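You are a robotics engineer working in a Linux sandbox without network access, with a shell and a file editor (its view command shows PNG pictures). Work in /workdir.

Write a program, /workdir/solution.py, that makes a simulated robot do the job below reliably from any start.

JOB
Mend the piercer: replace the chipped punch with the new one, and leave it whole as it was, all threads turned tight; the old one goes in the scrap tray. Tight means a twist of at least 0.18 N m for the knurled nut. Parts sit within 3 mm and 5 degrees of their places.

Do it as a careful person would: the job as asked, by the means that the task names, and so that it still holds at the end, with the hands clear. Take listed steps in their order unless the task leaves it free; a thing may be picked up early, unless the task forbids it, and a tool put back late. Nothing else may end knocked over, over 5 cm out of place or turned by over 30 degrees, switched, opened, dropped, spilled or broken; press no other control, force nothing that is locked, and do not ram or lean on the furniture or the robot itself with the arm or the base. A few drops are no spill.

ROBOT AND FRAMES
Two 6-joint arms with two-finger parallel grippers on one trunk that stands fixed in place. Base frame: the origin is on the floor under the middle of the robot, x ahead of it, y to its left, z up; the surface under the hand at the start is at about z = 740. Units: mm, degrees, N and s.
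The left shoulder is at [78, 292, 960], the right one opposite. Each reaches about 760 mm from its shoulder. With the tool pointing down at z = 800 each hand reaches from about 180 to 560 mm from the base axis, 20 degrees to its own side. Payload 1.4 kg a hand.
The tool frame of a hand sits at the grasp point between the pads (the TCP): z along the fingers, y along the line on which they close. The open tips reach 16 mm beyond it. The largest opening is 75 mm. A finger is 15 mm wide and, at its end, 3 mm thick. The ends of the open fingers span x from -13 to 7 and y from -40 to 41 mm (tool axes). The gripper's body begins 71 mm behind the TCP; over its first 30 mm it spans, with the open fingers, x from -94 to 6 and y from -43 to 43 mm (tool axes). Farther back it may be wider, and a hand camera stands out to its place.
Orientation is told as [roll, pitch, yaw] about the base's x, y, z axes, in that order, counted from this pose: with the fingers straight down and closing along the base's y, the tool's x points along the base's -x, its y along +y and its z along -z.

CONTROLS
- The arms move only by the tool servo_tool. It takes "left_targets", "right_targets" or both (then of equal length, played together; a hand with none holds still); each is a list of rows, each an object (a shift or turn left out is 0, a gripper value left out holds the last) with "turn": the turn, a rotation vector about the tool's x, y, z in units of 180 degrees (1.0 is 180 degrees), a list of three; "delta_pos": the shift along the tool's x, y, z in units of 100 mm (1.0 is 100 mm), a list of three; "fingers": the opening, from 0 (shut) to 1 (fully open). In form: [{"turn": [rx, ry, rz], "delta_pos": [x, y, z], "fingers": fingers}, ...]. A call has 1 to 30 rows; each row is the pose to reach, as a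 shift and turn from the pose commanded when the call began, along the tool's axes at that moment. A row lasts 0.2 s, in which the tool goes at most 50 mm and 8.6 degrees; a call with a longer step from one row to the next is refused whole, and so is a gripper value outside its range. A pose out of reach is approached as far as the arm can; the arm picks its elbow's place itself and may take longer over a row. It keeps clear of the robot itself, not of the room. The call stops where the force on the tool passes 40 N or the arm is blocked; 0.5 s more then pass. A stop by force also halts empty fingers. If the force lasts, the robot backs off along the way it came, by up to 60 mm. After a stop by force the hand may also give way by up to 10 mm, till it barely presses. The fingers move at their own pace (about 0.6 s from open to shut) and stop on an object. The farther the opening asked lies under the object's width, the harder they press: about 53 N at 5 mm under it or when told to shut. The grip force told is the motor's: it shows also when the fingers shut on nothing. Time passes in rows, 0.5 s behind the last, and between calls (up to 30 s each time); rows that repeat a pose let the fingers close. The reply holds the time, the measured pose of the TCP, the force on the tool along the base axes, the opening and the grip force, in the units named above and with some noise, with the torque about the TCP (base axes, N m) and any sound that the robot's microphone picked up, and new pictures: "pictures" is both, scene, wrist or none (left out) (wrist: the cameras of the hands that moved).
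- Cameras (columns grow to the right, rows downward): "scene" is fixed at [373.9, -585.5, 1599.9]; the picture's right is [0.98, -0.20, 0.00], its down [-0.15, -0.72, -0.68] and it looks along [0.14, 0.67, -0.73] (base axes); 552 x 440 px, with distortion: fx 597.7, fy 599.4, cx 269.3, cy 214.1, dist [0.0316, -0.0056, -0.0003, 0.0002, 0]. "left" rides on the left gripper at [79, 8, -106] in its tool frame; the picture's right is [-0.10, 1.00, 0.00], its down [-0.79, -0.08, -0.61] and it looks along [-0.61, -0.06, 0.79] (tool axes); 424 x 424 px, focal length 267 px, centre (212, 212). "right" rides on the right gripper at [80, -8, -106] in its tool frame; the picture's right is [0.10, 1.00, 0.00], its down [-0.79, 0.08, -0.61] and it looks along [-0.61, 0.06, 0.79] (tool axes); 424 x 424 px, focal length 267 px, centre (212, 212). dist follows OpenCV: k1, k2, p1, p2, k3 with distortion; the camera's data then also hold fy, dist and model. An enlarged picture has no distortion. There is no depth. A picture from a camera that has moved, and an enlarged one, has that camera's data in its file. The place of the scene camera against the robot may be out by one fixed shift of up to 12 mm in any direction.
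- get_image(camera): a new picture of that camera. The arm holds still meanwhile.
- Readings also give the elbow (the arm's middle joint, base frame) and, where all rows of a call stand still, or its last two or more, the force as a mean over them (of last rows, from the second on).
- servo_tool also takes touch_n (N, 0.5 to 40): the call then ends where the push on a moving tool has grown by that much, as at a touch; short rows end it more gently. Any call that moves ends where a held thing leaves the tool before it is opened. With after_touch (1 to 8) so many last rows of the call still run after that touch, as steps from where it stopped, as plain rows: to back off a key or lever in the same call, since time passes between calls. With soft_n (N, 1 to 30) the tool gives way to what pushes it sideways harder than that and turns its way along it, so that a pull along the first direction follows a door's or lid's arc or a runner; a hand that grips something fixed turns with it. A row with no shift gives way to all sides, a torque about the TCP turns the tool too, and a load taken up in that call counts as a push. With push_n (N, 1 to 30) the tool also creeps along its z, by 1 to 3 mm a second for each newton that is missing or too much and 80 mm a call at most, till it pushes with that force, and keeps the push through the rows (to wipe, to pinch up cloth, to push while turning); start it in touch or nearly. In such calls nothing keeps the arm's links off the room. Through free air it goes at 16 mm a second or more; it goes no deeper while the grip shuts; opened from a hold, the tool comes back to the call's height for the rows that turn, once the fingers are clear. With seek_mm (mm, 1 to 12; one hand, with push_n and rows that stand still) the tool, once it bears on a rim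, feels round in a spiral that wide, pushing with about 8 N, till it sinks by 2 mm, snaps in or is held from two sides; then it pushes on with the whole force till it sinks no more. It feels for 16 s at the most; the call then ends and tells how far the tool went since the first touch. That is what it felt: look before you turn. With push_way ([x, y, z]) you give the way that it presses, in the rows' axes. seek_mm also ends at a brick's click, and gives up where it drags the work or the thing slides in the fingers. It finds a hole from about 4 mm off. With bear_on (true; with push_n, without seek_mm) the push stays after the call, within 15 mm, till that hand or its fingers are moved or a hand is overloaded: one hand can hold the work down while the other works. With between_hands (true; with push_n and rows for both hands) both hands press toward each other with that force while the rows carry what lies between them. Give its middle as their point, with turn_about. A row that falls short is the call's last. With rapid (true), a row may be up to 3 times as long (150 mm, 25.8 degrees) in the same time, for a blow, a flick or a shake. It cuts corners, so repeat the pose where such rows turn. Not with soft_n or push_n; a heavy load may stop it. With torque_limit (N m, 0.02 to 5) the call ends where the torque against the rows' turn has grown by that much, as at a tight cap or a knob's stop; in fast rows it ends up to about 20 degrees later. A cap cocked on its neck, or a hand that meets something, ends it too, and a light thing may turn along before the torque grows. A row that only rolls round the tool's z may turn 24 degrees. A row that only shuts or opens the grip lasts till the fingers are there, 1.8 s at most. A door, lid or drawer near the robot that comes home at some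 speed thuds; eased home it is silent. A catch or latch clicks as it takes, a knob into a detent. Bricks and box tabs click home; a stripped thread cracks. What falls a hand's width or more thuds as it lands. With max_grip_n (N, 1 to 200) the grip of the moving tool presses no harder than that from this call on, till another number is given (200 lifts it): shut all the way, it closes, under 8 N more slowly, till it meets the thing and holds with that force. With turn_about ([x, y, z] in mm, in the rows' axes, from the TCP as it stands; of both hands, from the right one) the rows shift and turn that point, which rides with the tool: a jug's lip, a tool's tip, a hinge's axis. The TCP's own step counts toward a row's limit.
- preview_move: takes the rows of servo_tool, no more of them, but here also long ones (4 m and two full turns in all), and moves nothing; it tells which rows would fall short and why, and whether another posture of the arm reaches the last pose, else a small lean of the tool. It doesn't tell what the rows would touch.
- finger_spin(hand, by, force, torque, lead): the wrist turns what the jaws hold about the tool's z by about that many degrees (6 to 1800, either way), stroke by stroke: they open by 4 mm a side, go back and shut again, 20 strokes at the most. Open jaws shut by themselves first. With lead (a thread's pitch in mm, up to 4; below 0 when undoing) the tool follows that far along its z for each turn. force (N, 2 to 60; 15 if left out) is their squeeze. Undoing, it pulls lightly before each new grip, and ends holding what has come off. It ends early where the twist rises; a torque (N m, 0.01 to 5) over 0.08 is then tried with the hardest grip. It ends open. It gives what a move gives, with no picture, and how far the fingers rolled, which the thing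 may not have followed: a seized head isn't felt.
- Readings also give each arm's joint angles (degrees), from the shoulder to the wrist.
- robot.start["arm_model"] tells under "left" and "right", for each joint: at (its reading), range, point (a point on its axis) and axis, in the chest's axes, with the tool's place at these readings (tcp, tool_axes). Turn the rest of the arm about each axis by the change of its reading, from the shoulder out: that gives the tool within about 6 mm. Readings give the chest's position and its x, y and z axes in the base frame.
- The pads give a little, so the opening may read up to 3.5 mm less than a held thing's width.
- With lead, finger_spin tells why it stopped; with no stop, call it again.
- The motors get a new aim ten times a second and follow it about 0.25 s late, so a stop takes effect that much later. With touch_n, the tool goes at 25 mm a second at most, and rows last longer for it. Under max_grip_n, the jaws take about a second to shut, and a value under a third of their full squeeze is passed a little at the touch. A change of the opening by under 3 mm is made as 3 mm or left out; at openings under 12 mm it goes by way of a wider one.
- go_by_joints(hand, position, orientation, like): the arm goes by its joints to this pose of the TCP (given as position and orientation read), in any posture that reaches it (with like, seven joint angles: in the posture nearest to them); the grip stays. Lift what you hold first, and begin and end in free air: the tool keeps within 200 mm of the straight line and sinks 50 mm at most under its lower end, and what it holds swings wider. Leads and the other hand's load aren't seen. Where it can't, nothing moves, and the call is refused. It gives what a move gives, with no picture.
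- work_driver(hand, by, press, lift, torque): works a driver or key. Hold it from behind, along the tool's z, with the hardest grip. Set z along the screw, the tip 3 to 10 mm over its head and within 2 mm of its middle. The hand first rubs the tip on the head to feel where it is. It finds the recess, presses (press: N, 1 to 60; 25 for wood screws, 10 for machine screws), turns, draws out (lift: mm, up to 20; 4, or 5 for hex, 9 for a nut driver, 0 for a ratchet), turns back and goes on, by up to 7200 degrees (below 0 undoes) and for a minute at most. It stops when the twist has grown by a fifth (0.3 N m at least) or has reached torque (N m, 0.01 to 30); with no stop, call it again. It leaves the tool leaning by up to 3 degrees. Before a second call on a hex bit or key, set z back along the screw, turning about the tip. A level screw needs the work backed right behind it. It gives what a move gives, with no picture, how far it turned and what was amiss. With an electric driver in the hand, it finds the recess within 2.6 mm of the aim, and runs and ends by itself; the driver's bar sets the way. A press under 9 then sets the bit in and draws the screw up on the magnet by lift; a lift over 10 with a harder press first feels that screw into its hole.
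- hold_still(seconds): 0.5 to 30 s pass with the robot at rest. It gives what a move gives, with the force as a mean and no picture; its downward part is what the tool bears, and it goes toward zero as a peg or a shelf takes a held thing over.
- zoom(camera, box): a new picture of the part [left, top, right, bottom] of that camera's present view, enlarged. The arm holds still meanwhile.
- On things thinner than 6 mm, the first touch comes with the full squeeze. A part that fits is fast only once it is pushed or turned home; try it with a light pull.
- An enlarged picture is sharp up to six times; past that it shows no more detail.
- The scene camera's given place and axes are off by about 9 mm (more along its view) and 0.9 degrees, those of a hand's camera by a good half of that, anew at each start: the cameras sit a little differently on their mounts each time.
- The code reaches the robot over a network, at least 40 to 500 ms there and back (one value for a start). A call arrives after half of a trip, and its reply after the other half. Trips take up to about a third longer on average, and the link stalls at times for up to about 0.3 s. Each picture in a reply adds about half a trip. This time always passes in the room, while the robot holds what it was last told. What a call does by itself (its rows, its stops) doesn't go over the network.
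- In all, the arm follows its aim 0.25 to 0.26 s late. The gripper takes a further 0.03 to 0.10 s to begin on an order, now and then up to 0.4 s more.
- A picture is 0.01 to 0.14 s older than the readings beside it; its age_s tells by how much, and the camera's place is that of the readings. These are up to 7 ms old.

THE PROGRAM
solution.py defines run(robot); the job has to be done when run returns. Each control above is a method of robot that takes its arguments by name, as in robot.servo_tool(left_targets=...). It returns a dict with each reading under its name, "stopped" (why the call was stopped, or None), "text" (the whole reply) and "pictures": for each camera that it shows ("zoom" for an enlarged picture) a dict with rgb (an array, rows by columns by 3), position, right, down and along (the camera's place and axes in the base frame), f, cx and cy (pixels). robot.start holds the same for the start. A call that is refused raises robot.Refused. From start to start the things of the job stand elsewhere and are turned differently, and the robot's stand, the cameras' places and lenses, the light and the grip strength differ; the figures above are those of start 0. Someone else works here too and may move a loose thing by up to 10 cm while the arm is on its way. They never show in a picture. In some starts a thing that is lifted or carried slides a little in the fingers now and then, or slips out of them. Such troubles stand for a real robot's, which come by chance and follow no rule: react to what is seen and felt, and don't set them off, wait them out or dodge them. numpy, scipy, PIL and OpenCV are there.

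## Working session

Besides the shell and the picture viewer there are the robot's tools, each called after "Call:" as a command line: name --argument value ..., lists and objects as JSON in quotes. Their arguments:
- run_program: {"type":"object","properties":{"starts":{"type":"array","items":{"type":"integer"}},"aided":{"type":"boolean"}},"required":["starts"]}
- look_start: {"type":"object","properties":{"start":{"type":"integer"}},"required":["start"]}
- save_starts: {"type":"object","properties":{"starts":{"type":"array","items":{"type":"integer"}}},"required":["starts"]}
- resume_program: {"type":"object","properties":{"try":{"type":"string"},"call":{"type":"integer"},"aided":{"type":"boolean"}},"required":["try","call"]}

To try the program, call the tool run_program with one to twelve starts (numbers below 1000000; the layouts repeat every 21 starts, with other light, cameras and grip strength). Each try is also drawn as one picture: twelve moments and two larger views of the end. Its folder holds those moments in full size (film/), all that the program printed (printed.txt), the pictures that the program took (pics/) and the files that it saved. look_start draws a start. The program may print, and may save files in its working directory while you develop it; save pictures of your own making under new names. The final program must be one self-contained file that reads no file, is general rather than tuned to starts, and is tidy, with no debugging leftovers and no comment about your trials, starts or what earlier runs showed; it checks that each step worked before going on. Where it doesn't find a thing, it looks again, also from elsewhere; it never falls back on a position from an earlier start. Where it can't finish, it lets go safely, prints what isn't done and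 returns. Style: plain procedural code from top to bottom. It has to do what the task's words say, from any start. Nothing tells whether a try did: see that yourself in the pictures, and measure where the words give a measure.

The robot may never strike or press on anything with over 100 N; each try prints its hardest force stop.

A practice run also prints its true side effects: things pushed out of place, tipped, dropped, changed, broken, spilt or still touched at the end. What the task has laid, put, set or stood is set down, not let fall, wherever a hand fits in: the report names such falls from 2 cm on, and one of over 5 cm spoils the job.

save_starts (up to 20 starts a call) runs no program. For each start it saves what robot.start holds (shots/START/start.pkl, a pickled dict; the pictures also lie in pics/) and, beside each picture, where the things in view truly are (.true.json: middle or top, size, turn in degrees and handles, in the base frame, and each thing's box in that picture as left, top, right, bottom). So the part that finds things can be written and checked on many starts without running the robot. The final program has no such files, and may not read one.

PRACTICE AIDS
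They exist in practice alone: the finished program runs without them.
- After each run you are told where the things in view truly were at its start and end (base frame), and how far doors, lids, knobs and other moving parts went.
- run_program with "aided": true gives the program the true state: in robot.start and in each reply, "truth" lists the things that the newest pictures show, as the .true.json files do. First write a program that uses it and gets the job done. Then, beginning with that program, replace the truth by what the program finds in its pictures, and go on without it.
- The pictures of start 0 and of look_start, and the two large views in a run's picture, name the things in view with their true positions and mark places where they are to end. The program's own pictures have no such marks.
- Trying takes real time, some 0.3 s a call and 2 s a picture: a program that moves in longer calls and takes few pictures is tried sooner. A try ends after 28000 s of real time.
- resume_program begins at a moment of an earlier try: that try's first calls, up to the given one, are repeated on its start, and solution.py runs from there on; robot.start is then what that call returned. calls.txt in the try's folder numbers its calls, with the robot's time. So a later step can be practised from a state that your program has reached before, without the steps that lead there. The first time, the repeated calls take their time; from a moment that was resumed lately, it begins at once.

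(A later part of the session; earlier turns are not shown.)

View /workdir/runs/030_start136/film.png

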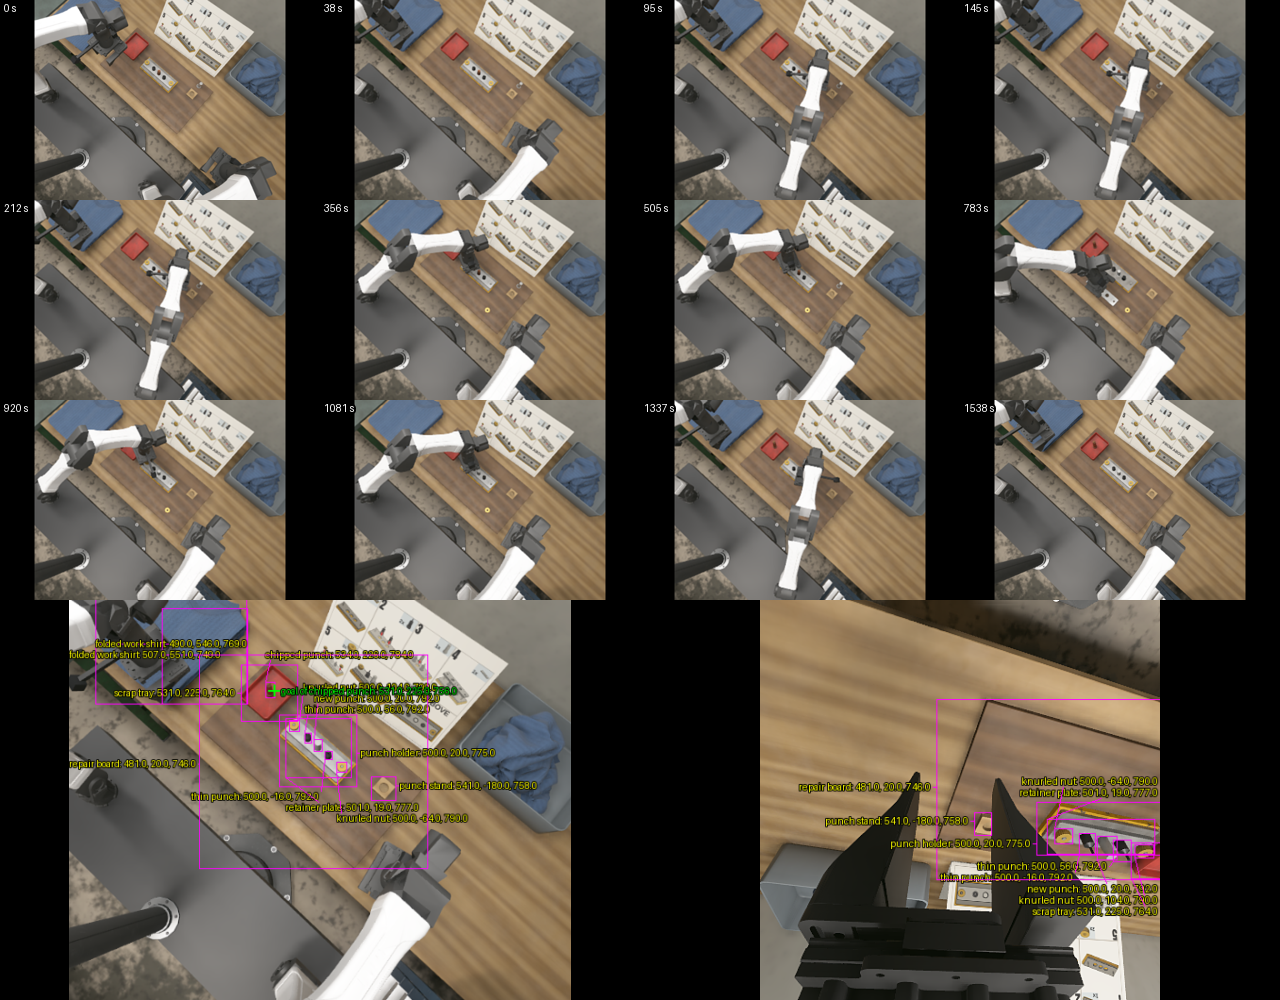

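Call:
run_program --starts '[142,143,144,145,146,147,148,149,150,151,152,153]'

```text
start 142: the program ran to its end; ended at 1681 s after 773 calls; force stops 0; side effects: none; picture: runs/031_start142/film.png
truly, at the start (base frame, mm): thin punch middle [501.0, 106.0, 792.0], turned -90.0 degrees; thin punch middle [501.0, 34.0, 792.0], turned -90.0 degrees; new punch middle [602.0, -138.0, 780.0], turned -84.0 degrees; retainer plate middle [501.0, 70.0, 777.0], turned -90.0 degrees; knurled nut middle [501.0, 154.0, 790.0], turned -90.0 degrees; knurled nut middle [501.0, -14.0, 790.0], turned -90.0 degrees; chipped punch middle [501.0, 70.0, 792.0], turned -90.0 degrees; scrap tray top [531.0, 275.0, 756.0], turned 90.0 degrees; scrap tray middle [531.0, 275.0, 764.0], turned -90.0 degrees; repair board middle [481.0, 70.0, 746.0], turned -90.0 degrees; punch holder middle [501.0, 70.0, 775.0], turned -90.0 degrees; punch stand middle [541.0, -130.0, 758.0], turned -90.0 degrees; folded work shirt middle [490.0, 596.0, 769.0], turned -89.0 degrees
truly, at the end (base frame, mm): thin punch middle [500.0, 106.0, 792.0], turned -91.0 degrees; thin punch middle [499.0, 34.0, 792.0], turned -91.0 degrees; new punch middle [499.0, 70.0, 792.0], turned -24.0 degrees; retainer plate middle [499.0, 69.0, 777.0], turned -91.0 degrees; knurled nut middle [500.0, 154.0, 790.0], turned -18.0 degrees; knurled nut middle [498.0, -14.0, 790.0], turned -144.0 degrees; chipped punch middle [535.0, 271.0, 784.0], turned -30.0 degrees; scrap tray top [531.0, 275.0, 756.0], turned 90.0 degrees; scrap tray middle [531.0, 275.0, 764.0], turned -90.0 degrees; folded work shirt middle [490.0, 596.0, 769.0], turned -89.0 degrees; punch stand middle [541.0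, -130.0, 758.0], turned -90.0 degrees; folded work shirt middle [507.0, 601.0, 749.0], turned -91.0 degrees; repair board middle [481.0, 70.0, 746.0], turned -90.0 degrees; punch holder middle [499.0, 70.0, 775.0], turned -91.0 degrees
The left nut is tight, at a twist of 0.43 N m.
The right nut is tight, at a twist of 0.46 N m.
The piercer is mended.

start 143: the program ran to its end; ended at 1714 s after 795 calls; force stops 0; side effects: none; picture: runs/031_start143/film.png
truly, at the start (base frame, mm): thin punch middle [501.0, 106.0, 792.0], turned -90.0 degrees; thin punch middle [501.0, 34.0, 792.0], turned -90.0 degrees; new punch middle [596.0, -112.0, 780.0], turned 161.0 degrees; retainer plate middle [501.0, 70.0, 777.0], turned -90.0 degrees; knurled nut middle [501.0, 154.0, 790.0], turned -90.0 degrees; knurled nut middle [501.0, -14.0, 790.0], turned -90.0 degrees; chipped punch middle [501.0, 70.0, 792.0], turned -90.0 degrees; scrap tray top [531.0, 275.0, 756.0], turned 90.0 degrees; repair board middle [481.0, 70.0, 746.0], turned -90.0 degrees; punch holder middle [501.0, 70.0, 775.0], turned -90.0 degrees; scrap tray middle [531.0, 275.0, 764.0], turned -90.0 degrees; punch stand middle [541.0, -130.0, 758.0], turned -90.0 degrees
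truly, at the end (base frame, mm): thin punch middle [500.0, 106.0, 792.0], turned -90.0 degrees; thin punch middle [500.0, 34.0, 792.0], turned -90.0 degrees; new punch middle [500.0, 70.0, 792.0], turned 160.0 degrees; retainer plate middle [500.0, 70.0, 777.0], turned -91.0 degrees; knurled nut middle [501.0, 154.0, 790.0], turned -14.0 degrees; knurled nut middle [500.0, -14.0, 790.0], turned -62.0 degrees; chipped punch middle [530.0, 273.0, 784.0], turned -31.0 degrees; scrap tray top [531.0, 275.0, 756.0], turned 90.0 degrees; scrap tray middle [531.0, 275.0, 764.0], turned -90.0 degrees; folded work shirt middle [489.0, 596.0, 769.0], turned -89.0 degrees; punch stand middle [541.0, -130.0, 758.0], turned -90.0 degrees; folded work shirt middle [506.0, 601.0, 749.0], turned -91.0 degrees; repair board middle [481.0, 70.0, 746.0], turned -90.0 degrees; punch holder middle [500.0, 70.0, 775.0], turned -90.0 degrees
The left nut is tight, at a twist of 0.46 N m.
The right nut is tight, at a twist of 0.39 N m.
The piercer is mended.

start 144: the program ran to its end; ended at 1697 s after 705 calls; force stops 0; side effects: none; picture: runs/031_start144/film.png
truly, at the start (base frame, mm): thin punch middle [501.0, 56.0, 792.0], turned -90.0 degrees; thin punch middle [501.0, -16.0, 792.0], turned -90.0 degrees; new punch middle [471.0, -131.0, 780.0], turned 101.0 degrees; retainer plate middle [501.0, 20.0, 777.0], turned -90.0 degrees; knurled nut middle [501.0, 104.0, 790.0], turned -90.0 degrees; knurled nut middle [501.0, -64.0, 790.0], turned -90.0 degrees; chipped punch middle [501.0, 20.0, 792.0], turned -90.0 degrees; scrap tray top [618.0, 8.0, 756.0], turned 14.0 degrees; punch stand middle [541.0, -180.0, 758.0], turned -90.0 degrees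; folded work shirt middle [489.0, 546.0, 769.0], turned -89.0 degrees; repair board middle [481.0, 20.0, 746.0], turned -90.0 degrees; punch holder middle [501.0, 20.0, 775.0], turned -90.0 degrees; folded work shirt middle [506.0, 551.0, 749.0], turned -91.0 degrees; scrap tray middle [618.0, 8.0, 764.0], turned -166.0 degrees
truly, at the end (base frame, mm): thin punch middle [500.0, 56.0, 792.0], turned -90.0 degrees; thin punch middle [500.0, -16.0, 792.0], turned -90.0 degrees; new punch middle [500.0, 20.0, 792.0], turned 131.0 degrees; retainer plate middle [501.0, 19.0, 777.0], turned -90.0 degrees; knurled nut middle [500.0, 104.0, 790.0], turned -29.0 degrees; knurled nut middle [500.0, -64.0, 790.0], turned -19.0 degrees; chipped punch middle [622.0, 10.0, 784.0], turned -45.0 degrees; scrap tray top [618.0, 8.0, 756.0], turned 14.0 degrees; folded work shirt middle [489.0, 546.0, 769.0], turned -89.0 degrees; punch stand middle [541.0, -180.0, 758.0], turned -90.0 degrees; folded work shirt middle [506.0, 551.0, 749.0], turned -91.0 degrees; repair board middle [481.0, 20.0, 746.0], turned -90.0 degrees; punch holder middle [500.0, 20.0, 775.0], turned -90.0 degrees
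The left nut is tight, at a twist of 0.48 N m.
The right nut is tight, at a twist of 0.49 N m.
The piercer is mended.

start 145: the program ran to its end; ended at 1694 s after 863 calls; force stops 0; side effects: none; picture: runs/031_start145/film.png
truly, at the start (base frame, mm): thin punch middle [551.0, 156.0, 792.0], turned -90.0 degrees; thin punch middle [551.0, 84.0, 792.0], turned -90.0 degrees; new punch middle [553.0, -67.0, 780.0], turned 47.0 degrees; retainer plate middle [551.0, 120.0, 777.0], turned -90.0 degrees; knurled nut middle [551.0, 204.0, 790.0], turned -90.0 degrees; knurled nut middle [551.0, 36.0, 790.0], turned -90.0 degrees; chipped punch middle [551.0, 120.0, 792.0], turned -90.0 degrees; scrap tray top [581.0, 325.0, 756.0], turned 90.0 degrees; repair board middle [531.0, 120.0, 746.0], turned -90.0 degrees; scrap tray middle [581.0, 325.0, 764.0], turned -90.0 degrees; punch holder middle [551.0, 120.0, 775.0], turned -90.0 degrees; top tool cabinet drawer middle [-50.0, -617.0, 872.0], slid to 0.0 (shut 0.0, open 375.0); second tool cabinet drawer middle [-50.0, -617.0, 779.0], slid to 0.0 (shut 0.0, open 375.0)
truly, at the end (base frame, mm): thin punch middle [550.0, 155.0, 792.0], turned -91.0 degrees; thin punch middle [548.0, 83.0, 792.0], turned -92.0 degrees; new punch middle [549.0, 119.0, 792.0], turned 16.0 degrees; retainer plate middle [549.0, 118.0, 777.0], turned -92.0 degrees; knurled nut middle [551.0, 203.0, 790.0], turned -18.0 degrees; knurled nut middle [547.0, 35.0, 790.0], turned -71.0 degrees; chipped punch middle [581.0, 323.0, 784.0], turned -32.0 degrees; scrap tray top [581.0, 325.0, 756.0], turned 90.0 degrees; folded work shirt middle [539.0, 646.0, 769.0], turned -89.0 degrees; scrap tray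 middle [581.0, 325.0, 764.0], turned -90.0 degrees; folded work shirt middle [556.0, 651.0, 749.0], turned -91.0 degrees; punch stand middle [591.0, -80.0, 758.0], turned -90.0 degrees; repair board middle [531.0, 120.0, 746.0], turned -90.0 degrees; punch holder middle [549.0, 119.0, 775.0], turned -91.0 degrees
truly, parts that move: top tool cabinet drawer slides from 0 (shut) to 375 (open) mm: 0 at the start, 0 to 0 on the way, 0 at the end; second tool cabinet drawer slides from 0 (shut) to 375 (open) mm: 0 at the start, 0 to 0 on the way, 0 at the end
The left nut is tight, at a twist of 0.44 N m.
The right nut is tight, at a twist of 0.45 N m.
The piercer is mended.

start 146: the program ran to its end; ended at 1519 s after 689 calls; force stops 0; side effects: none; picture: runs/031_start146/film.png
truly, at the start (base frame, mm): thin punch middle [501.0, 56.0, 792.0], turned -90.0 degrees; thin punch middle [501.0, -16.0, 792.0], turned -90.0 degrees; new punch middle [474.0, -197.0, 780.0], turned -170.0 degrees; retainer plate middle [501.0, 20.0, 777.0], turned -90.0 degrees; knurled nut middle [501.0, 104.0, 790.0], turned -90.0 degrees; knurled nut middle [501.0, -64.0, 790.0], turned -90.0 degrees; chipped punch middle [501.0, 20.0, 792.0], turned -90.0 degrees; scrap tray top [531.0, 225.0, 756.0], turned 90.0 degrees; repair board middle [481.0, 20.0, 746.0], turned -90.0 degrees; punch holder middle [501.0, 20.0, 775.0], turned -90.0 degrees; scrap tray middle [531.0, 225.0, 764.0], turned -90.0 degrees; punch stand middle [541.0, -180.0, 758.0], turned -90.0 degrees
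truly, at the end (base frame, mm): thin punch middle [500.0, 56.0, 792.0], turned -90.0 degrees; thin punch middle [500.0, -16.0, 792.0], turned -90.0 degrees; new punch middle [500.0, 20.0, 792.0], turned -125.0 degrees; retainer plate middle [500.0, 19.0, 777.0], turned -90.0 degrees; knurled nut middle [500.0, 104.0, 790.0], turned -33.0 degrees; knurled nut middle [500.0, -64.0, 790.0], turned -13.0 degrees; chipped punch middle [533.0, 227.0, 784.0], turned -46.0 degrees; scrap tray top [531.0, 225.0, 756.0], turned 90.0 degrees; scrap tray middle [531.0, 225.0, 764.0], turned -90.0 degrees; folded work shirt middle [490.0, 546.0, 769.0], turned -89.0 degrees; punch stand middle [541.0, -180.0, 758.0], turned -90.0 degrees; folded work shirt middle [507.0, 551.0, 749.0], turned -91.0 degrees; repair board middle [481.0, 20.0, 746.0], turned -90.0 degrees; punch holder middle [500.0, 20.0, 775.0], turned -90.0 degrees
The left nut is tight, at a twist of 0.48 N m.
The right nut is tight, at a twist of 0.40 N m.
The piercer is mended.

start 147: the program ran to its end; ended at 1703 s after 794 calls; force stops 0; side effects: none; picture: runs/031_start147/film.png
truly, at the start (base frame, mm): thin punch middle [501.0, 106.0, 792.0], turned -90.0 degrees; thin punch middle [501.0, 34.0, 792.0], turned -90.0 degrees; new punch middle [608.0, -174.0, 780.0], turned -130.0 degrees; retainer plate middle [501.0, 70.0, 777.0], turned -90.0 degrees; knurled nut middle [501.0, 154.0, 790.0], turned -90.0 degrees; knurled nut middle [501.0, -14.0, 790.0], turned -90.0 degrees; chipped punch middle [501.0, 70.0, 792.0], turned -90.0 degrees; scrap tray top [531.0, 275.0, 756.0], turned 90.0 degrees; repair board middle [481.0, 70.0, 746.0], turned -90.0 degrees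; punch holder middle [501.0, 70.0, 775.0], turned -90.0 degrees; scrap tray middle [531.0, 275.0, 764.0], turned -90.0 degrees; punch stand middle [541.0, -130.0, 758.0], turned -90.0 degrees
truly, at the end (base frame, mm): thin punch middle [500.0, 106.0, 792.0], turned -90.0 degrees; thin punch middle [500.0, 34.0, 792.0], turned -90.0 degrees; new punch middle [500.0, 70.0, 792.0], turned -132.0 degrees; retainer plate middle [500.0, 70.0, 777.0], turned -90.0 degrees; knurled nut middle [500.0, 154.0, 790.0], turned -16.0 degrees; knurled nut middle [500.0, -14.0, 790.0], turned -151.0 degrees; chipped punch middle [532.0, 270.0, 784.0], turned -32.0 degrees; scrap tray top [531.0, 275.0, 756.0], turned 90.0 degrees; scrap tray middle [531.0, 275.0, 764.0], turned -90.0 degrees; folded work shirt middle [489.0, 596.0, 769.0], turned -89.0 degrees; punch stand middle [541.0, -130.0, 758.0], turned -90.0 degrees; folded work shirt middle [506.0, 601.0, 749.0], turned -91.0 degrees; repair board middle [481.0, 70.0, 746.0], turned -90.0 degrees; punch holder middle [500.0, 70.0, 775.0], turned -90.0 degrees
The left nut is tight, at a twist of 0.48 N m.
The right nut is tight, at a twist of 0.45 N m.
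The piercer is mended.

start 148: the program ran to its end; ended at 1601 s after 735 calls; force stops 0; side effects: none; picture: runs/031_start148/film.png
truly, at the start (base frame, mm): thin punch middle [501.0, 56.0, 792.0], turned -90.0 degrees; thin punch middle [501.0, -16.0, 792.0], turned -90.0 degrees; new punch middle [620.0, -138.0, 780.0], turned -171.0 degrees; retainer plate middle [501.0, 20.0, 777.0], turned -90.0 degrees; knurled nut middle [501.0, 104.0, 790.0], turned -90.0 degrees; knurled nut middle [501.0, -64.0, 790.0], turned -90.0 degrees; chipped punch middle [501.0, 20.0, 792.0], turned -90.0 degrees; scrap tray top [531.0, 225.0, 756.0], turned 90.0 degrees; repair board middle [481.0, 20.0, 746.0], turned -90.0 degrees; punch holder middle [501.0, 20.0, 775.0], turned -90.0 degrees; punch stand middle [541.0, -180.0, 758.0], turned -90.0 degrees; scrap tray middle [531.0, 225.0, 764.0], turned -90.0 degrees
truly, at the end (base frame, mm): thin punch middle [500.0, 56.0, 792.0], turned -90.0 degrees; thin punch middle [500.0, -16.0, 792.0], turned -90.0 degrees; new punch middle [500.0, 20.0, 792.0], turned -128.0 degrees; retainer plate middle [500.0, 19.0, 777.0], turned -90.0 degrees; knurled nut middle [500.0, 104.0, 790.0], turned -32.0 degrees; knurled nut middle [500.0, -64.0, 790.0], turned -27.0 degrees; chipped punch middle [535.0, 226.0, 784.0], turned -45.0 degrees; scrap tray top [531.0, 225.0, 756.0], turned 90.0 degrees; scrap tray middle [531.0, 225.0, 764.0], turned -90.0 degrees; folded work shirt middle [490.0, 546.0, 769.0], turned -89.0 degrees; punch stand middle [541.0, -180.0, 758.0], turned -90.0 degrees; folded work shirt middle [507.0, 551.0, 749.0], turned -91.0 degrees; repair board middle [481.0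, 20.0, 746.0], turned -90.0 degrees; punch holder middle [500.0, 20.0, 775.0], turned -90.0 degrees
The left nut is tight, at a twist of 0.48 N m.
The right nut is tight, at a twist of 0.53 N m.
The piercer is mended.

start 149: the program ran to its end; ended at 1579 s after 772 calls; force stops 0; side effects: none; picture: runs/031_start149/film.png
truly, at the start (base frame, mm): thin punch middle [501.0, -44.0, 792.0], turned -90.0 degrees; thin punch middle [501.0, -116.0, 792.0], turned -90.0 degrees; new punch middle [590.0, -308.0, 780.0], turned 93.0 degrees; retainer plate middle [501.0, -80.0, 777.0], turned -90.0 degrees; knurled nut middle [501.0, 4.0, 790.0], turned -90.0 degrees; knurled nut middle [501.0, -164.0, 790.0], turned -90.0 degrees; chipped punch middle [501.0, -80.0, 792.0], turned -90.0 degrees; scrap tray top [531.0, 125.0, 756.0], turned 90.0 degrees; scrap tray middle [531.0, 125.0, 764.0], turned -90.0 degrees; punch holder middle [501.0, -80.0, 775.0], turned -90.0 degrees; repair board middle [481.0, -80.0, 746.0], turned -90.0 degrees; folded work shirt middle [489.0, 446.0, 769.0], turned -89.0 degrees; punch stand middle [541.0, -280.0, 758.0], turned -90.0 degrees
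truly, at the end (base frame, mm): thin punch middle [500.0, -43.0, 792.0], turned -90.0 degrees; thin punch middle [500.0, -115.0, 792.0], turned -90.0 degrees; new punch middle [500.0, -79.0, 792.0], turned 153.0 degrees; retainer plate middle [500.0, -79.0, 777.0], turned -90.0 degrees; knurled nut middle [500.0, 5.0, 790.0], turned -125.0 degrees; knurled nut middle [500.0, -163.0, 790.0], turned -17.0 degrees; chipped punch middle [534.0, 130.0, 784.0], turned -45.0 degrees; scrap tray top [531.0, 125.0, 756.0], turned 90.0 degrees; folded work shirt middle [489.0, 446.0, 769.0], turned -89.0 degrees; scrap tray middle [531.0, 125.0, 764.0], turned -90.0 degrees; punch stand middle [541.0, -280.0, 758.0], turned -90.0 degrees; folded work shirt middle [506.0, 451.0, 749.0], turned -91.0 degrees; repair board middle [481.0, -80.0, 746.0], turned -90.0 degrees; punch holder middle [500.0, -79.0, 775.0], turned -90.0 degrees
The left nut is tight, at a twist of 0.47 N m.
The right nut is tight, at a twist of 0.48 N m.
The piercer is mended.

start 150: the program ran to its end; ended at 1874 s after 724 calls; force stops 0; side effects: none; picture: runs/031_start150/film.png
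truly, at the start (base frame, mm): thin punch middle [501.0, 56.0, 792.0], turned -90.0 degrees; thin punch middle [501.0, -16.0, 792.0], turned -90.0 degrees; new punch middle [583.0, -209.0, 780.0], turned -108.0 degrees; retainer plate middle [501.0, 20.0, 777.0], turned -90.0 degrees; knurled nut middle [501.0, 104.0, 790.0], turned -90.0 degrees; knurled nut middle [501.0, -64.0, 790.0], turned -90.0 degrees; chipped punch middle [501.0, 20.0, 792.0], turned -90.0 degrees; scrap tray top [531.0, 225.0, 756.0], turned 90.0 degrees; scrap tray middle [531.0, 225.0, 764.0], turned -90.0 degrees; repair board middle [481.0, 20.0, 746.0], turned -90.0 degrees; punch holder middle [501.0, 20.0, 775.0], turned -90.0 degrees
truly, at the end (base frame, mm): thin punch middle [500.0, 56.0, 792.0], turned -90.0 degrees; thin punch middle [500.0, -16.0, 792.0], turned -90.0 degrees; new punch middle [500.0, 20.0, 792.0], turned -63.0 degrees; retainer plate middle [501.0, 19.0, 777.0], turned -90.0 degrees; knurled nut middle [500.0, 104.0, 790.0], turned -32.0 degrees; knurled nut middle [500.0, -64.0, 790.0], turned -19.0 degrees; chipped punch middle [535.0, 226.0, 784.0], turned -45.0 degrees; scrap tray top [531.0, 225.0, 756.0], turned 90.0 degrees; scrap tray middle [531.0, 225.0, 764.0], turned -90.0 degrees; folded work shirt middle [490.0, 546.0, 769.0], turned -89.0 degrees; punch stand middle [541.0, -180.0, 758.0], turned -90.0 degrees; folded work shirt middle [507.0, 551.0, 749.0], turned -91.0 degrees; repair board middle [481.0, 20.0, 746.0], turned -90.0 degrees; punch holder middle [500.0, 20.0, 775.0], turned -90.0 degrees
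Looking again: the plate is not where it was.
The left nut is tight, at a twist of 0.53 N m.
The right nut is tight, at a twist of 0.46 N m.
The piercer is mended.

start 151: the program ran to its end; ended at 1629 s after 786 calls; force stops 0; side effects: none; picture: runs/031_start151/film.png
truly, at the start (base frame, mm): thin punch middle [501.0, 56.0, 792.0], turned -90.0 degrees; thin punch middle [501.0, -16.0, 792.0], turned -90.0 degrees; new punch middle [588.0, -204.0, 780.0], turned -88.0 degrees; retainer plate middle [501.0, 20.0, 777.0], turned -90.0 degrees; knurled nut middle [501.0, 104.0, 790.0], turned -90.0 degrees; knurled nut middle [501.0, -64.0, 790.0], turned -90.0 degrees; chipped punch middle [501.0, 20.0, 792.0], turned -90.0 degrees; scrap tray top [531.0, 225.0, 756.0], turned 90.0 degrees; repair board middle [481.0, 20.0, 746.0], turned -90.0 degrees; punch holder middle [501.0, 20.0, 775.0], turned -90.0 degrees; scrap tray middle [531.0, 225.0, 764.0], turned -90.0 degrees; punch stand middle [541.0, -180.0, 758.0], turned -90.0 degrees
truly, at the end (base frame, mm): thin punch middle [500.0, 56.0, 792.0], turned -90.0 degrees; thin punch middle [500.0, -16.0, 792.0], turned -90.0 degrees; new punch middle [500.0, 20.0, 792.0], turned -43.0 degrees; retainer plate middle [500.0, 20.0, 777.0], turned -91.0 degrees; knurled nut middle [500.0, 104.0, 790.0], turned -32.0 degrees; knurled nut middle [500.0, -64.0, 790.0], turned -27.0 degrees; chipped punch middle [536.0, 227.0, 784.0], turned -45.0 degrees; scrap tray top [531.0, 225.0, 756.0], turned 90.0 degrees; scrap tray middle [531.0, 225.0, 764.0], turned -90.0 degrees; folded work shirt middle [489.0, 546.0, 769.0], turned -89.0 degrees; punch stand middle [541.0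, -180.0, 758.0], turned -90.0 degrees; folded work shirt middle [506.0, 551.0, 749.0], turned -91.0 degrees; repair board middle [481.0, 20.0, 746.0], turned -90.0 degrees; punch holder middle [500.0, 20.0, 775.0], turned -90.0 degrees
Looking again: the new punch is not where it was.
The left nut is tight, at a twist of 0.45 N m.
The right nut is tight, at a twist of 0.50 N m.
The piercer is mended.

start 152: the program ran to its end; ended at 1841 s after 789 calls; force stops 0; side effects: none; picture: runs/031_start152/film.png
truly, at the start (base frame, mm): thin punch middle [501.0, 106.0, 792.0], turned -90.0 degrees; thin punch middle [501.0, 34.0, 792.0], turned -90.0 degrees; new punch middle [479.0, -158.0, 780.0], turned -102.0 degrees; retainer plate middle [501.0, 70.0, 777.0], turned -90.0 degrees; knurled nut middle [501.0, 154.0, 790.0], turned -90.0 degrees; knurled nut middle [501.0, -14.0, 790.0], turned -90.0 degrees; chipped punch middle [501.0, 70.0, 792.0], turned -90.0 degrees; scrap tray top [531.0, 275.0, 756.0], turned 90.0 degrees; repair board middle [481.0, 70.0, 746.0], turned -90.0 degrees; punch holder middle [501.0, 70.0, 775.0], turned -90.0 degrees; scrap tray middle [531.0, 275.0, 764.0], turned -90.0 degrees; punch stand middle [541.0, -130.0, 758.0], turned -90.0 degrees
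truly, at the end (base frame, mm): thin punch middle [500.0, 107.0, 792.0], turned -90.0 degrees; thin punch middle [500.0, 35.0, 792.0], turned -90.0 degrees; new punch middle [500.0, 70.0, 792.0], turned -102.0 degrees; retainer plate middle [500.0, 70.0, 777.0], turned -91.0 degrees; knurled nut middle [501.0, 154.0, 790.0], turned -18.0 degrees; knurled nut middle [499.0, -14.0, 790.0], turned -142.0 degrees; chipped punch middle [550.0, 327.0, 784.0], turned -33.0 degrees; scrap tray top [550.0, 327.0, 756.0], turned 80.0 degrees; scrap tray middle [550.0, 327.0, 764.0], turned -100.0 degrees; folded work shirt middle [490.0, 596.0, 769.0], turned -89.0 degrees; punch stand middle [541.0, -130.0, 758.0], turned -90.0 degrees; folded work shirt middle [507.0, 601.0, 749.0], turned -91.0 degrees; repair board middle [481.0, 70.0, 746.0], turned -90.0 degrees; punch holder middle [500.0, 70.0, 775.0], turned -90.0 degrees
The left nut is tight, at a twist of 0.50 N m.
The right nut is tight, at a twist of 0.52 N m.
The piercer is mended.

start 153: the program ran to its end; ended at 1571 s after 731 calls; force stops 0; side effects: none; picture: runs/031_start153/film.png
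truly, at the start (base frame, mm): thin punch middle [501.0, 56.0, 792.0], turned -90.0 degrees; thin punch middle [501.0, -16.0, 792.0], turned -90.0 degrees; new punch middle [606.0, -191.0, 780.0], turned 136.0 degrees; retainer plate middle [501.0, 20.0, 777.0], turned -90.0 degrees; knurled nut middle [501.0, 104.0, 790.0], turned -90.0 degrees; knurled nut middle [501.0, -64.0, 790.0], turned -90.0 degrees; chipped punch middle [501.0, 20.0, 792.0], turned -90.0 degrees; scrap tray top [531.0, 225.0, 756.0], turned 90.0 degrees; repair board middle [481.0, 20.0, 746.0], turned -90.0 degrees; punch holder middle [501.0, 20.0, 775.0], turned -90.0 degrees; punch stand middle [541.0, -180.0, 758.0], turned -90.0 degrees; scrap tray middle [531.0, 225.0, 764.0], turned -90.0 degrees
truly, at the end (base frame, mm): thin punch middle [500.0, 56.0, 792.0], turned -90.0 degrees; thin punch middle [500.0, -16.0, 792.0], turned -90.0 degrees; new punch middle [500.0, 20.0, 792.0], turned -180.0 degrees; retainer plate middle [500.0, 21.0, 777.0], turned -90.0 degrees; knurled nut middle [500.0, 104.0, 790.0], turned -35.0 degrees; knurled nut middle [500.0, -64.0, 790.0], turned -21.0 degrees; chipped punch middle [535.0, 225.0, 784.0], turned -45.0 degrees; scrap tray top [531.0, 225.0, 756.0], turned 90.0 degrees; scrap tray middle [531.0, 225.0, 764.0], turned -90.0 degrees; folded work shirt middle [489.0, 546.0, 769.0], turned -89.0 degrees; punch stand middle [541.0, -180.0, 758.0], turned -90.0 degrees; folded work shirt middle [506.0, 551.0, 749.0], turned -91.0 degrees; repair board middle [481.0, 20.0, 746.0], turned -90.0 degrees; punch holder middle [500.0, 20.0, 775.0], turned -90.0 degrees
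The left nut is tight, at a twist of 0.49 N m.
The right nut is tight, at a twist of 0.51 N m.
The piercer is mended.
```

View /workdir/runs/031_start152/film.png

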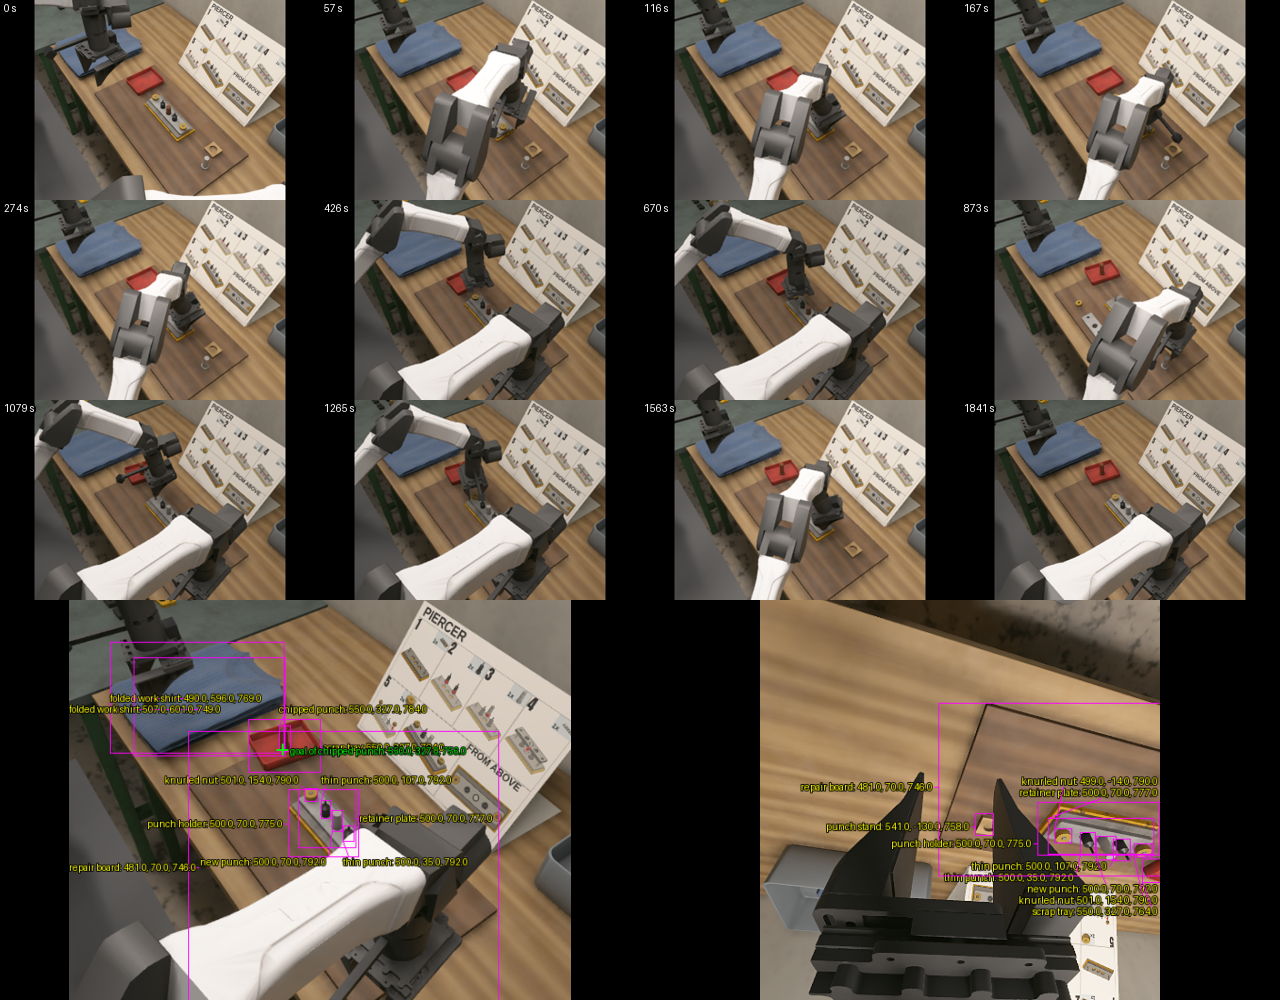

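View /workdir/runs/031_start145/film.png

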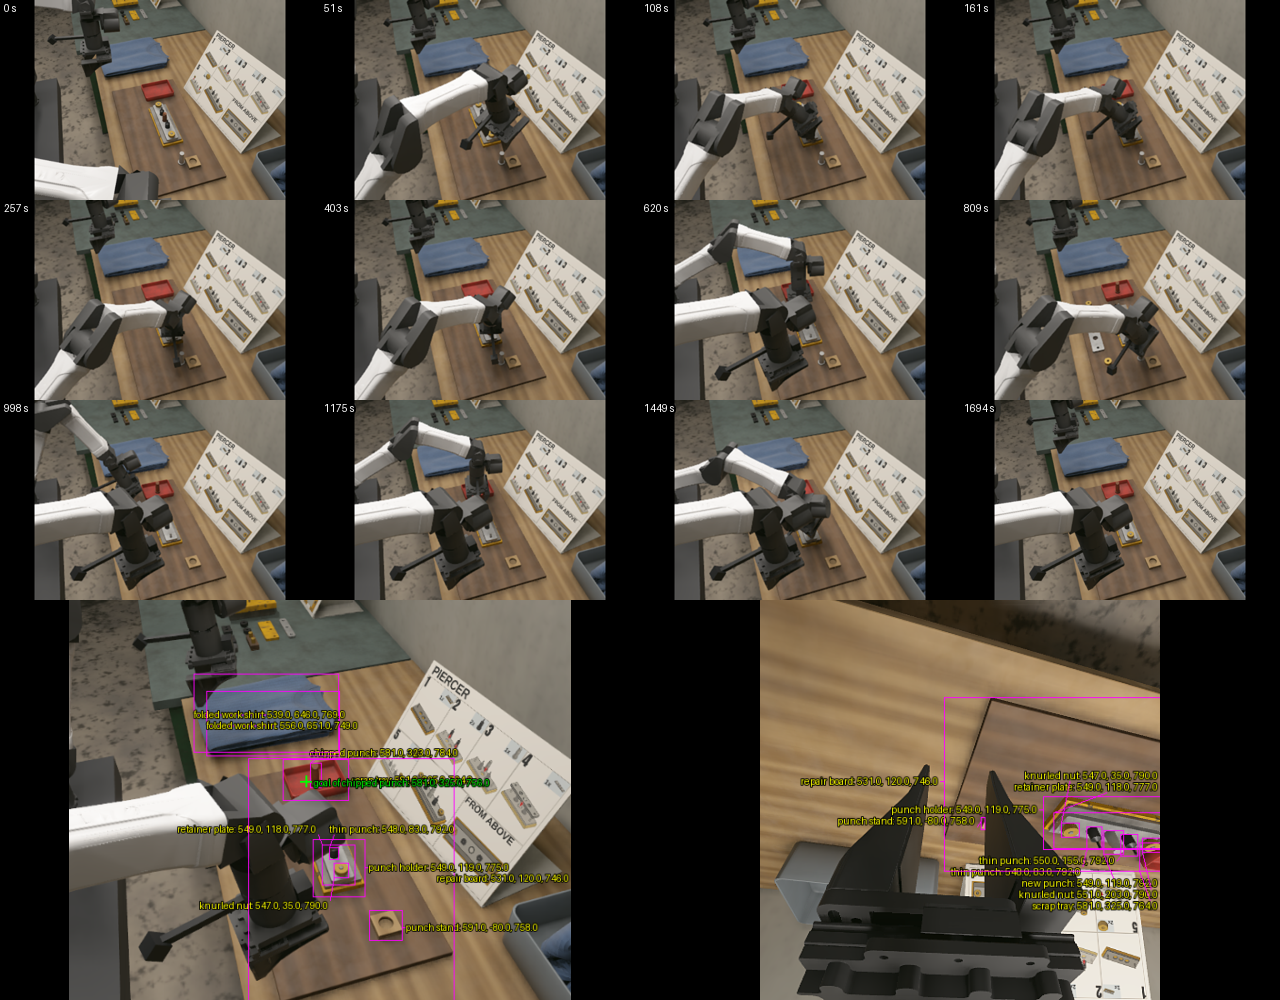

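```bash
cd /workdir; cmp solution.py dev/solution_030.py && echo same; ls runs/031_start152 runs/031_start152/film; ls runs/031_start152/pics | wc -l; ls runs/031_start152/pics | grep -i scene | head -40; head -30 runs/031_start152/calls.txt | cut -c1-200; for d in runs/030_* runs/031_*; do echo "$d: $(grep -v -e 'is tight' -e 'is mended' $d/printed.txt | tr '\n' '|')"; done
```

```text
same
runs/031_start152:
calls.txt
film
film.png
pics
printed.txt
solution.py

runs/031_start152/film:
00_0s.png
01_57s.png
02_116s.png
03_167s.png
04_274s.png
05_426s.png
06_670s.png
07_873s.png
08_1079s.png
09_1265s.png
10_1563s.png
11_1841s.png
358
000_scene.json
000_scene.png
1 0.9 s go_by_joints
2 3.2 s servo_tool
3 4.3 s go_by_joints
4 7.4 s servo_tool
5 8.7 s hold_still
6 9.1 s zoom
7 10.8 s hold_still
8 11.2 s get_image
9 17.6 s servo_tool
10 19.0 s hold_still
11 19.4 s get_image
12 22.2 s hold_still
13 22.5 s zoom
14 24.4 s hold_still
15 24.7 s zoom
16 26.6 s hold_still
17 26.9 s zoom
18 28.8 s hold_still
19 29.1 s zoom
20 30.9 s hold_still
21 31.3 s zoom
22 33.3 s hold_still
23 33.7 s zoom
24 35.7 s hold_still
25 36.1 s zoom
26 39.2 s hold_still
27 39.6 s zoom
28 42.6 s hold_still
29 43.0 s zoom
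30 46.6 s hold_still
runs/030_start130: 
runs/030_start131: 
runs/030_start132: Looking again: the left nut is not where it was.|Looking again: the left nut is not where it was.|
runs/030_start133: 
runs/030_start134: 
runs/030_start135: 
runs/030_start136: Looking again: the plate has slipped.|Looking again: the right nut has slipped.|
runs/030_start137: 
runs/030_start138: 
runs/030_start139: 
runs/030_start140: 
runs/030_start141: 
runs/031_start142: 
runs/031_start143: 
runs/031_start144: 
runs/031_start145: 
runs/031_start146: 
runs/031_start147: 
runs/031_start148: 
runs/031_start149: 
runs/031_start150: Looking again: the plate is not where it was.|
runs/031_start151: Looking again: the new punch is not where it was.|
runs/031_start152: 
runs/031_start153: 
```

```bash
cd /workdir/runs/031_start152; awk '$2>=660 && $2<=850' calls.txt | cut -c1-60 | tr '\n' ';'; echo; ls pics | grep png | tr '\n' ' '; echo; cat pics/$(ls pics | grep json | sed -n 80p); echo; grep -n -i "tray" /workdir/solution.py
```

```text
278 662.2 s servo_tool;279 663.5 s servo_tool;280 670.4 s servo_tool;281 671.8 s hold_still;282 672.1 s get_image;283 674.3 s servo_tool;284 680.4 s servo_tool;285 682.6 s servo_tool;286 684.2 s servo_tool;287 689.9 s servo_tool;288 691.3 s hold_still;289 691.6 s get_image;290 694.0 s hold_still;291 694.4 s zoom;292 696.3 s servo_tool;293 699.0 s servo_tool;294 700.1 s servo_tool;295 701.4 s servo_tool;296 705.2 s servo_tool;297 706.6 s hold_still;298 706.9 s get_image;299 712.4 s servo_tool;300 713.7 s hold_still;301 714.1 s get_image;302 717.7 s servo_tool;303 719.1 s hold_still;304 719.5 s get_image;305 723.8 s servo_tool;306 725.2 s hold_still;307 725.5 s get_image;308 727.9 s servo_tool;309 731.9 s servo_tool;310 733.8 s servo_tool;311 738.0 s servo_tool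;312 739.5 s hold_still;313 739.8 s get_image;314 741.7 s hold_still;315 742.1 s zoom;316 744.1 s servo_tool;317 746.8 s servo_tool;318 747.8 s servo_tool;319 749.1 s servo_tool;320 753.0 s servo_tool;321 754.3 s hold_still;322 754.7 s get_image;323 760.6 s servo_tool;324 762.0 s hold_still;325 762.3 s get_image;326 765.4 s servo_tool;327 766.7 s hold_still;328 767.1 s get_image;329 772.3 s servo_tool;330 773.6 s hold_still;331 774.0 s get_image;332 775.8 s servo_tool;333 778.6 s servo_tool;334 785.5 s servo_tool;335 787.4 s servo_tool;336 788.7 s hold_still;337 789.1 s get_image;338 790.8 s hold_still;339 791.1 s zoom;340 794.9 s servo_tool;341 798.0 s servo_tool;342 802.9 s servo_tool;343 804.2 s hold_still;344 804.6 s get_image;345 806.7 s hold_still;346 807.0 s zoom;347 808.9 s hold_still;348 809.2 s zoom;349 811.0 s hold_still;350 811.4 s zoom;351 813.1 s hold_still;352 813.5 s zoom;353 815.3 s hold_still;354 815.7 s zoom;355 820.4 s servo_tool;356 827.5 s servo_tool;357 830.1 s servo_tool;358 831.5 s hold_still;359 831.9 s get_image;360 833.5 s hold_still;361 833.8 s zoom;362 837.1 s servo_tool;363 839.5 s servo_tool;364 840.9 s hold_still;365 841.3 s get_image;366 842.8 s hold_still;367 843.2 s zoom;368 846.2 s servo_tool;369 849.1 s servo_tool;
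000_left.png 000_right.png 000_scene.png 007_zoom.png 009_left.png 013_left.png 015_zoom.png 018_zoom.png 020_zoom.png 022_zoom.png 025_zoom.png 027_zoom.png 029_zoom.png 032_zoom.png 035_zoom.png 037_zoom.png 043_zoom.png 045_right.png 049_right.png 051_zoom.png 054_zoom.png 056_zoom.png 060_right.png 064_right.png 068_right.png 072_right.png 080_right.png 088_right.png 095_right.png 103_right.png 110_right.png 118_right.png 125_right.png 132_right.png 139_right.png 146_right.png 153_right.png 160_right.png 167_right.png 174_right.png 180_right.png 187_right.png 194_right.png 201_right.png 208_right.png 217_right.png 219_zoom.png 227_right.png 232_left.png 235_left.png 238_left.png 241_left.png 249_left.png 257_left.png 263_left.png 271_left.png 279_left.png 285_left.png 293_left.png 301_left.png 308_left.png 315_left.png 321_left.png 328_left.png 335_left.png 337_zoom.png 345_left.png 348_left.png 351_left.png 354_left.png 360_left.png 362_zoom.png 370_left.png 373_left.png 376_left.png 379_left.png 386_left.png 388_zoom.png 393_right.png 395_zoom.png 397_zoom.png 399_zoom.png 401_zoom.png 403_zoom.png 409_left.png 411_zoom.png 415_left.png 417_zoom.png 424_left.png 428_right.png 432_right.png 435_right.png 438_right.png 443_right.png 445_zoom.png 452_right.png 457_left.png 460_left.png 463_left.png 470_left.png 472_zoom.png 475_left.png 477_zoom.png 480_left.png 482_zoom.png 489_left.png 492_left.png 495_left.png 498_left.png 503_left.png 505_zoom.png 508_left.png 510_zoom.png 519_left.png 522_left.png 525_left.png 528_left.png 531_left.png 536_left.png 539_zoom.png 542_left.png 544_zoom.png 547_left.png 549_zoom.png 555_left.png 558_left.png 561_left.png 564_left.png 567_left.png 575_left.png 581_left.png 588_left.png 596_left.png 602_left.png 609_left.png 617_left.png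 624_left.png 631_left.png 638_left.png 646_left.png 653_left.png 659_left.png 666_left.png 673_left.png 686_right.png 689_right.png 692_right.png 695_right.png 700_right.png 702_zoom.png 706_right.png 708_zoom.png 711_right.png 713_zoom.png 719_right.png 722_right.png 725_right.png 728_right.png 731_right.png 734_right.png 740_right.png 747_right.png 753_right.png 759_right.png 765_right.png 771_right.png 778_right.png 784_right.png 790_right.png 796_right.png 802_right.png 809_right.png 815_right.png 821_right.png 827_right.png 833_right.png 849_left.png 851_zoom.png 853_zoom.png 
{"position": [357.7, 74.5, 922.7], "right": [-0.8155, 0.572, -0.0884], "down": [0.0282, 0.1918, 0.981], "along": [0.578, 0.7975, -0.1725], "f": 749.9, "cx": 235.9, "cy": 426.8, "age_s": 0.041}
155:def tray_wall(yaw, out, half_length):
185:POCKET_FLOOR, BLOCK_TOP, PLATE_TOP, THREAD_TOP, STUD_TOP, PUNCH_TOP, TRAY_TOP = 12.0, 20.0, 30.0, 37.5, 47.0, 68.0, 24.0
202:TRAY = [hull([(x, y, z) for x in (-46, 46) for y in (-61, 61) for z in (0, 4)], RED),
203:        tray_wall(0, 50.3, 65.3), tray_wall(90, 65.3, 50.3), tray_wall(180, 50.3, 65.3), tray_wall(270, 65.3, 50.3)]
1072:def in_the_tray(thing):
1073:    tray = now['things']['tray']
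1074:    locate(tray)
1075:    return ways_to_rest(thing, [(*tray['pose'][:2, 3], 4)], 0 if lean_of(thing['pose']) < 45 else 95)
1300:    """Lowers the held thing till the board or the tray bears it; says whether it does."""
1314:    on_holder, tray = destination is on_the_holder, now['things']['tray']
1317:    convey(hand, target, TRAY_TOP if destination is in_the_tray else 0)
1321:        if destination is in_the_tray and not confirm(hand, picture, tray, 12):
1322:            tray['place'] = None
1495:def lies_in_tray(thing):
1496:    tray = now['things']['tray']
1497:    locate(tray)
1498:    return (np.abs(extent(thing, inverse(tray['pose']) @ thing['pose'])) < (53, 68, 70)).all()
1507:            if not hand and destination is in_the_tray and lies_in_tray(thing):
1531:    """Looks again that the old punch is in the tray, whatever has been moved meanwhile."""
1533:        punch['place'] = now['things']['tray']['place'] = None
1534:        locate(now['things']['tray'])
1536:        if lies_in_tray(punch):
1538:        bring(punch, in_the_tray)
1539:    raise Stuck('the chipped punch does not stay in the tray')
1562:    add_thing('tray', TRAY, None, upright(30, 200), least=0.26, stances=[(yaw, 0) for yaw in range(-90, 90, 10)])
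1590:    locate(now['things']['tray'])
1614:             ('put the chipped punch in the tray', bring, things['chipped punch'], in_the_tray),
1619:             ('check that the chipped punch is in the tray', check_scrap, things['chipped punch'])]
```

```bash
cd /workdir/runs/031_start152; python3 - <<'E'
from PIL import Image, ImageDraw
import json
names=['335_left','345_left','348_left','351_left','354_left','360_left','370_left','373_left','376_left','379_left','386_left','393_right','395_zoom','397_zoom','409_left','415_left']
W=320
sheet=Image.new('RGB',(4*W,4*W))
for i,n in enumerate(names):
    im=Image.open(f'pics/{n}.png').convert('RGB').resize((W,W))
    j=json.load(open(f'pics/{n}.json'))
    d=ImageDraw.Draw(im); d.rectangle((0,0,W,12),fill='black'); d.text((2,0),f"{n} {j['position']}",fill='yellow')
    sheet.paste(im,((i%4)*W,(i//4)*W))
sheet.save('/workdir/mine/s152_tray.png')
E
```

```text
(no output)
```

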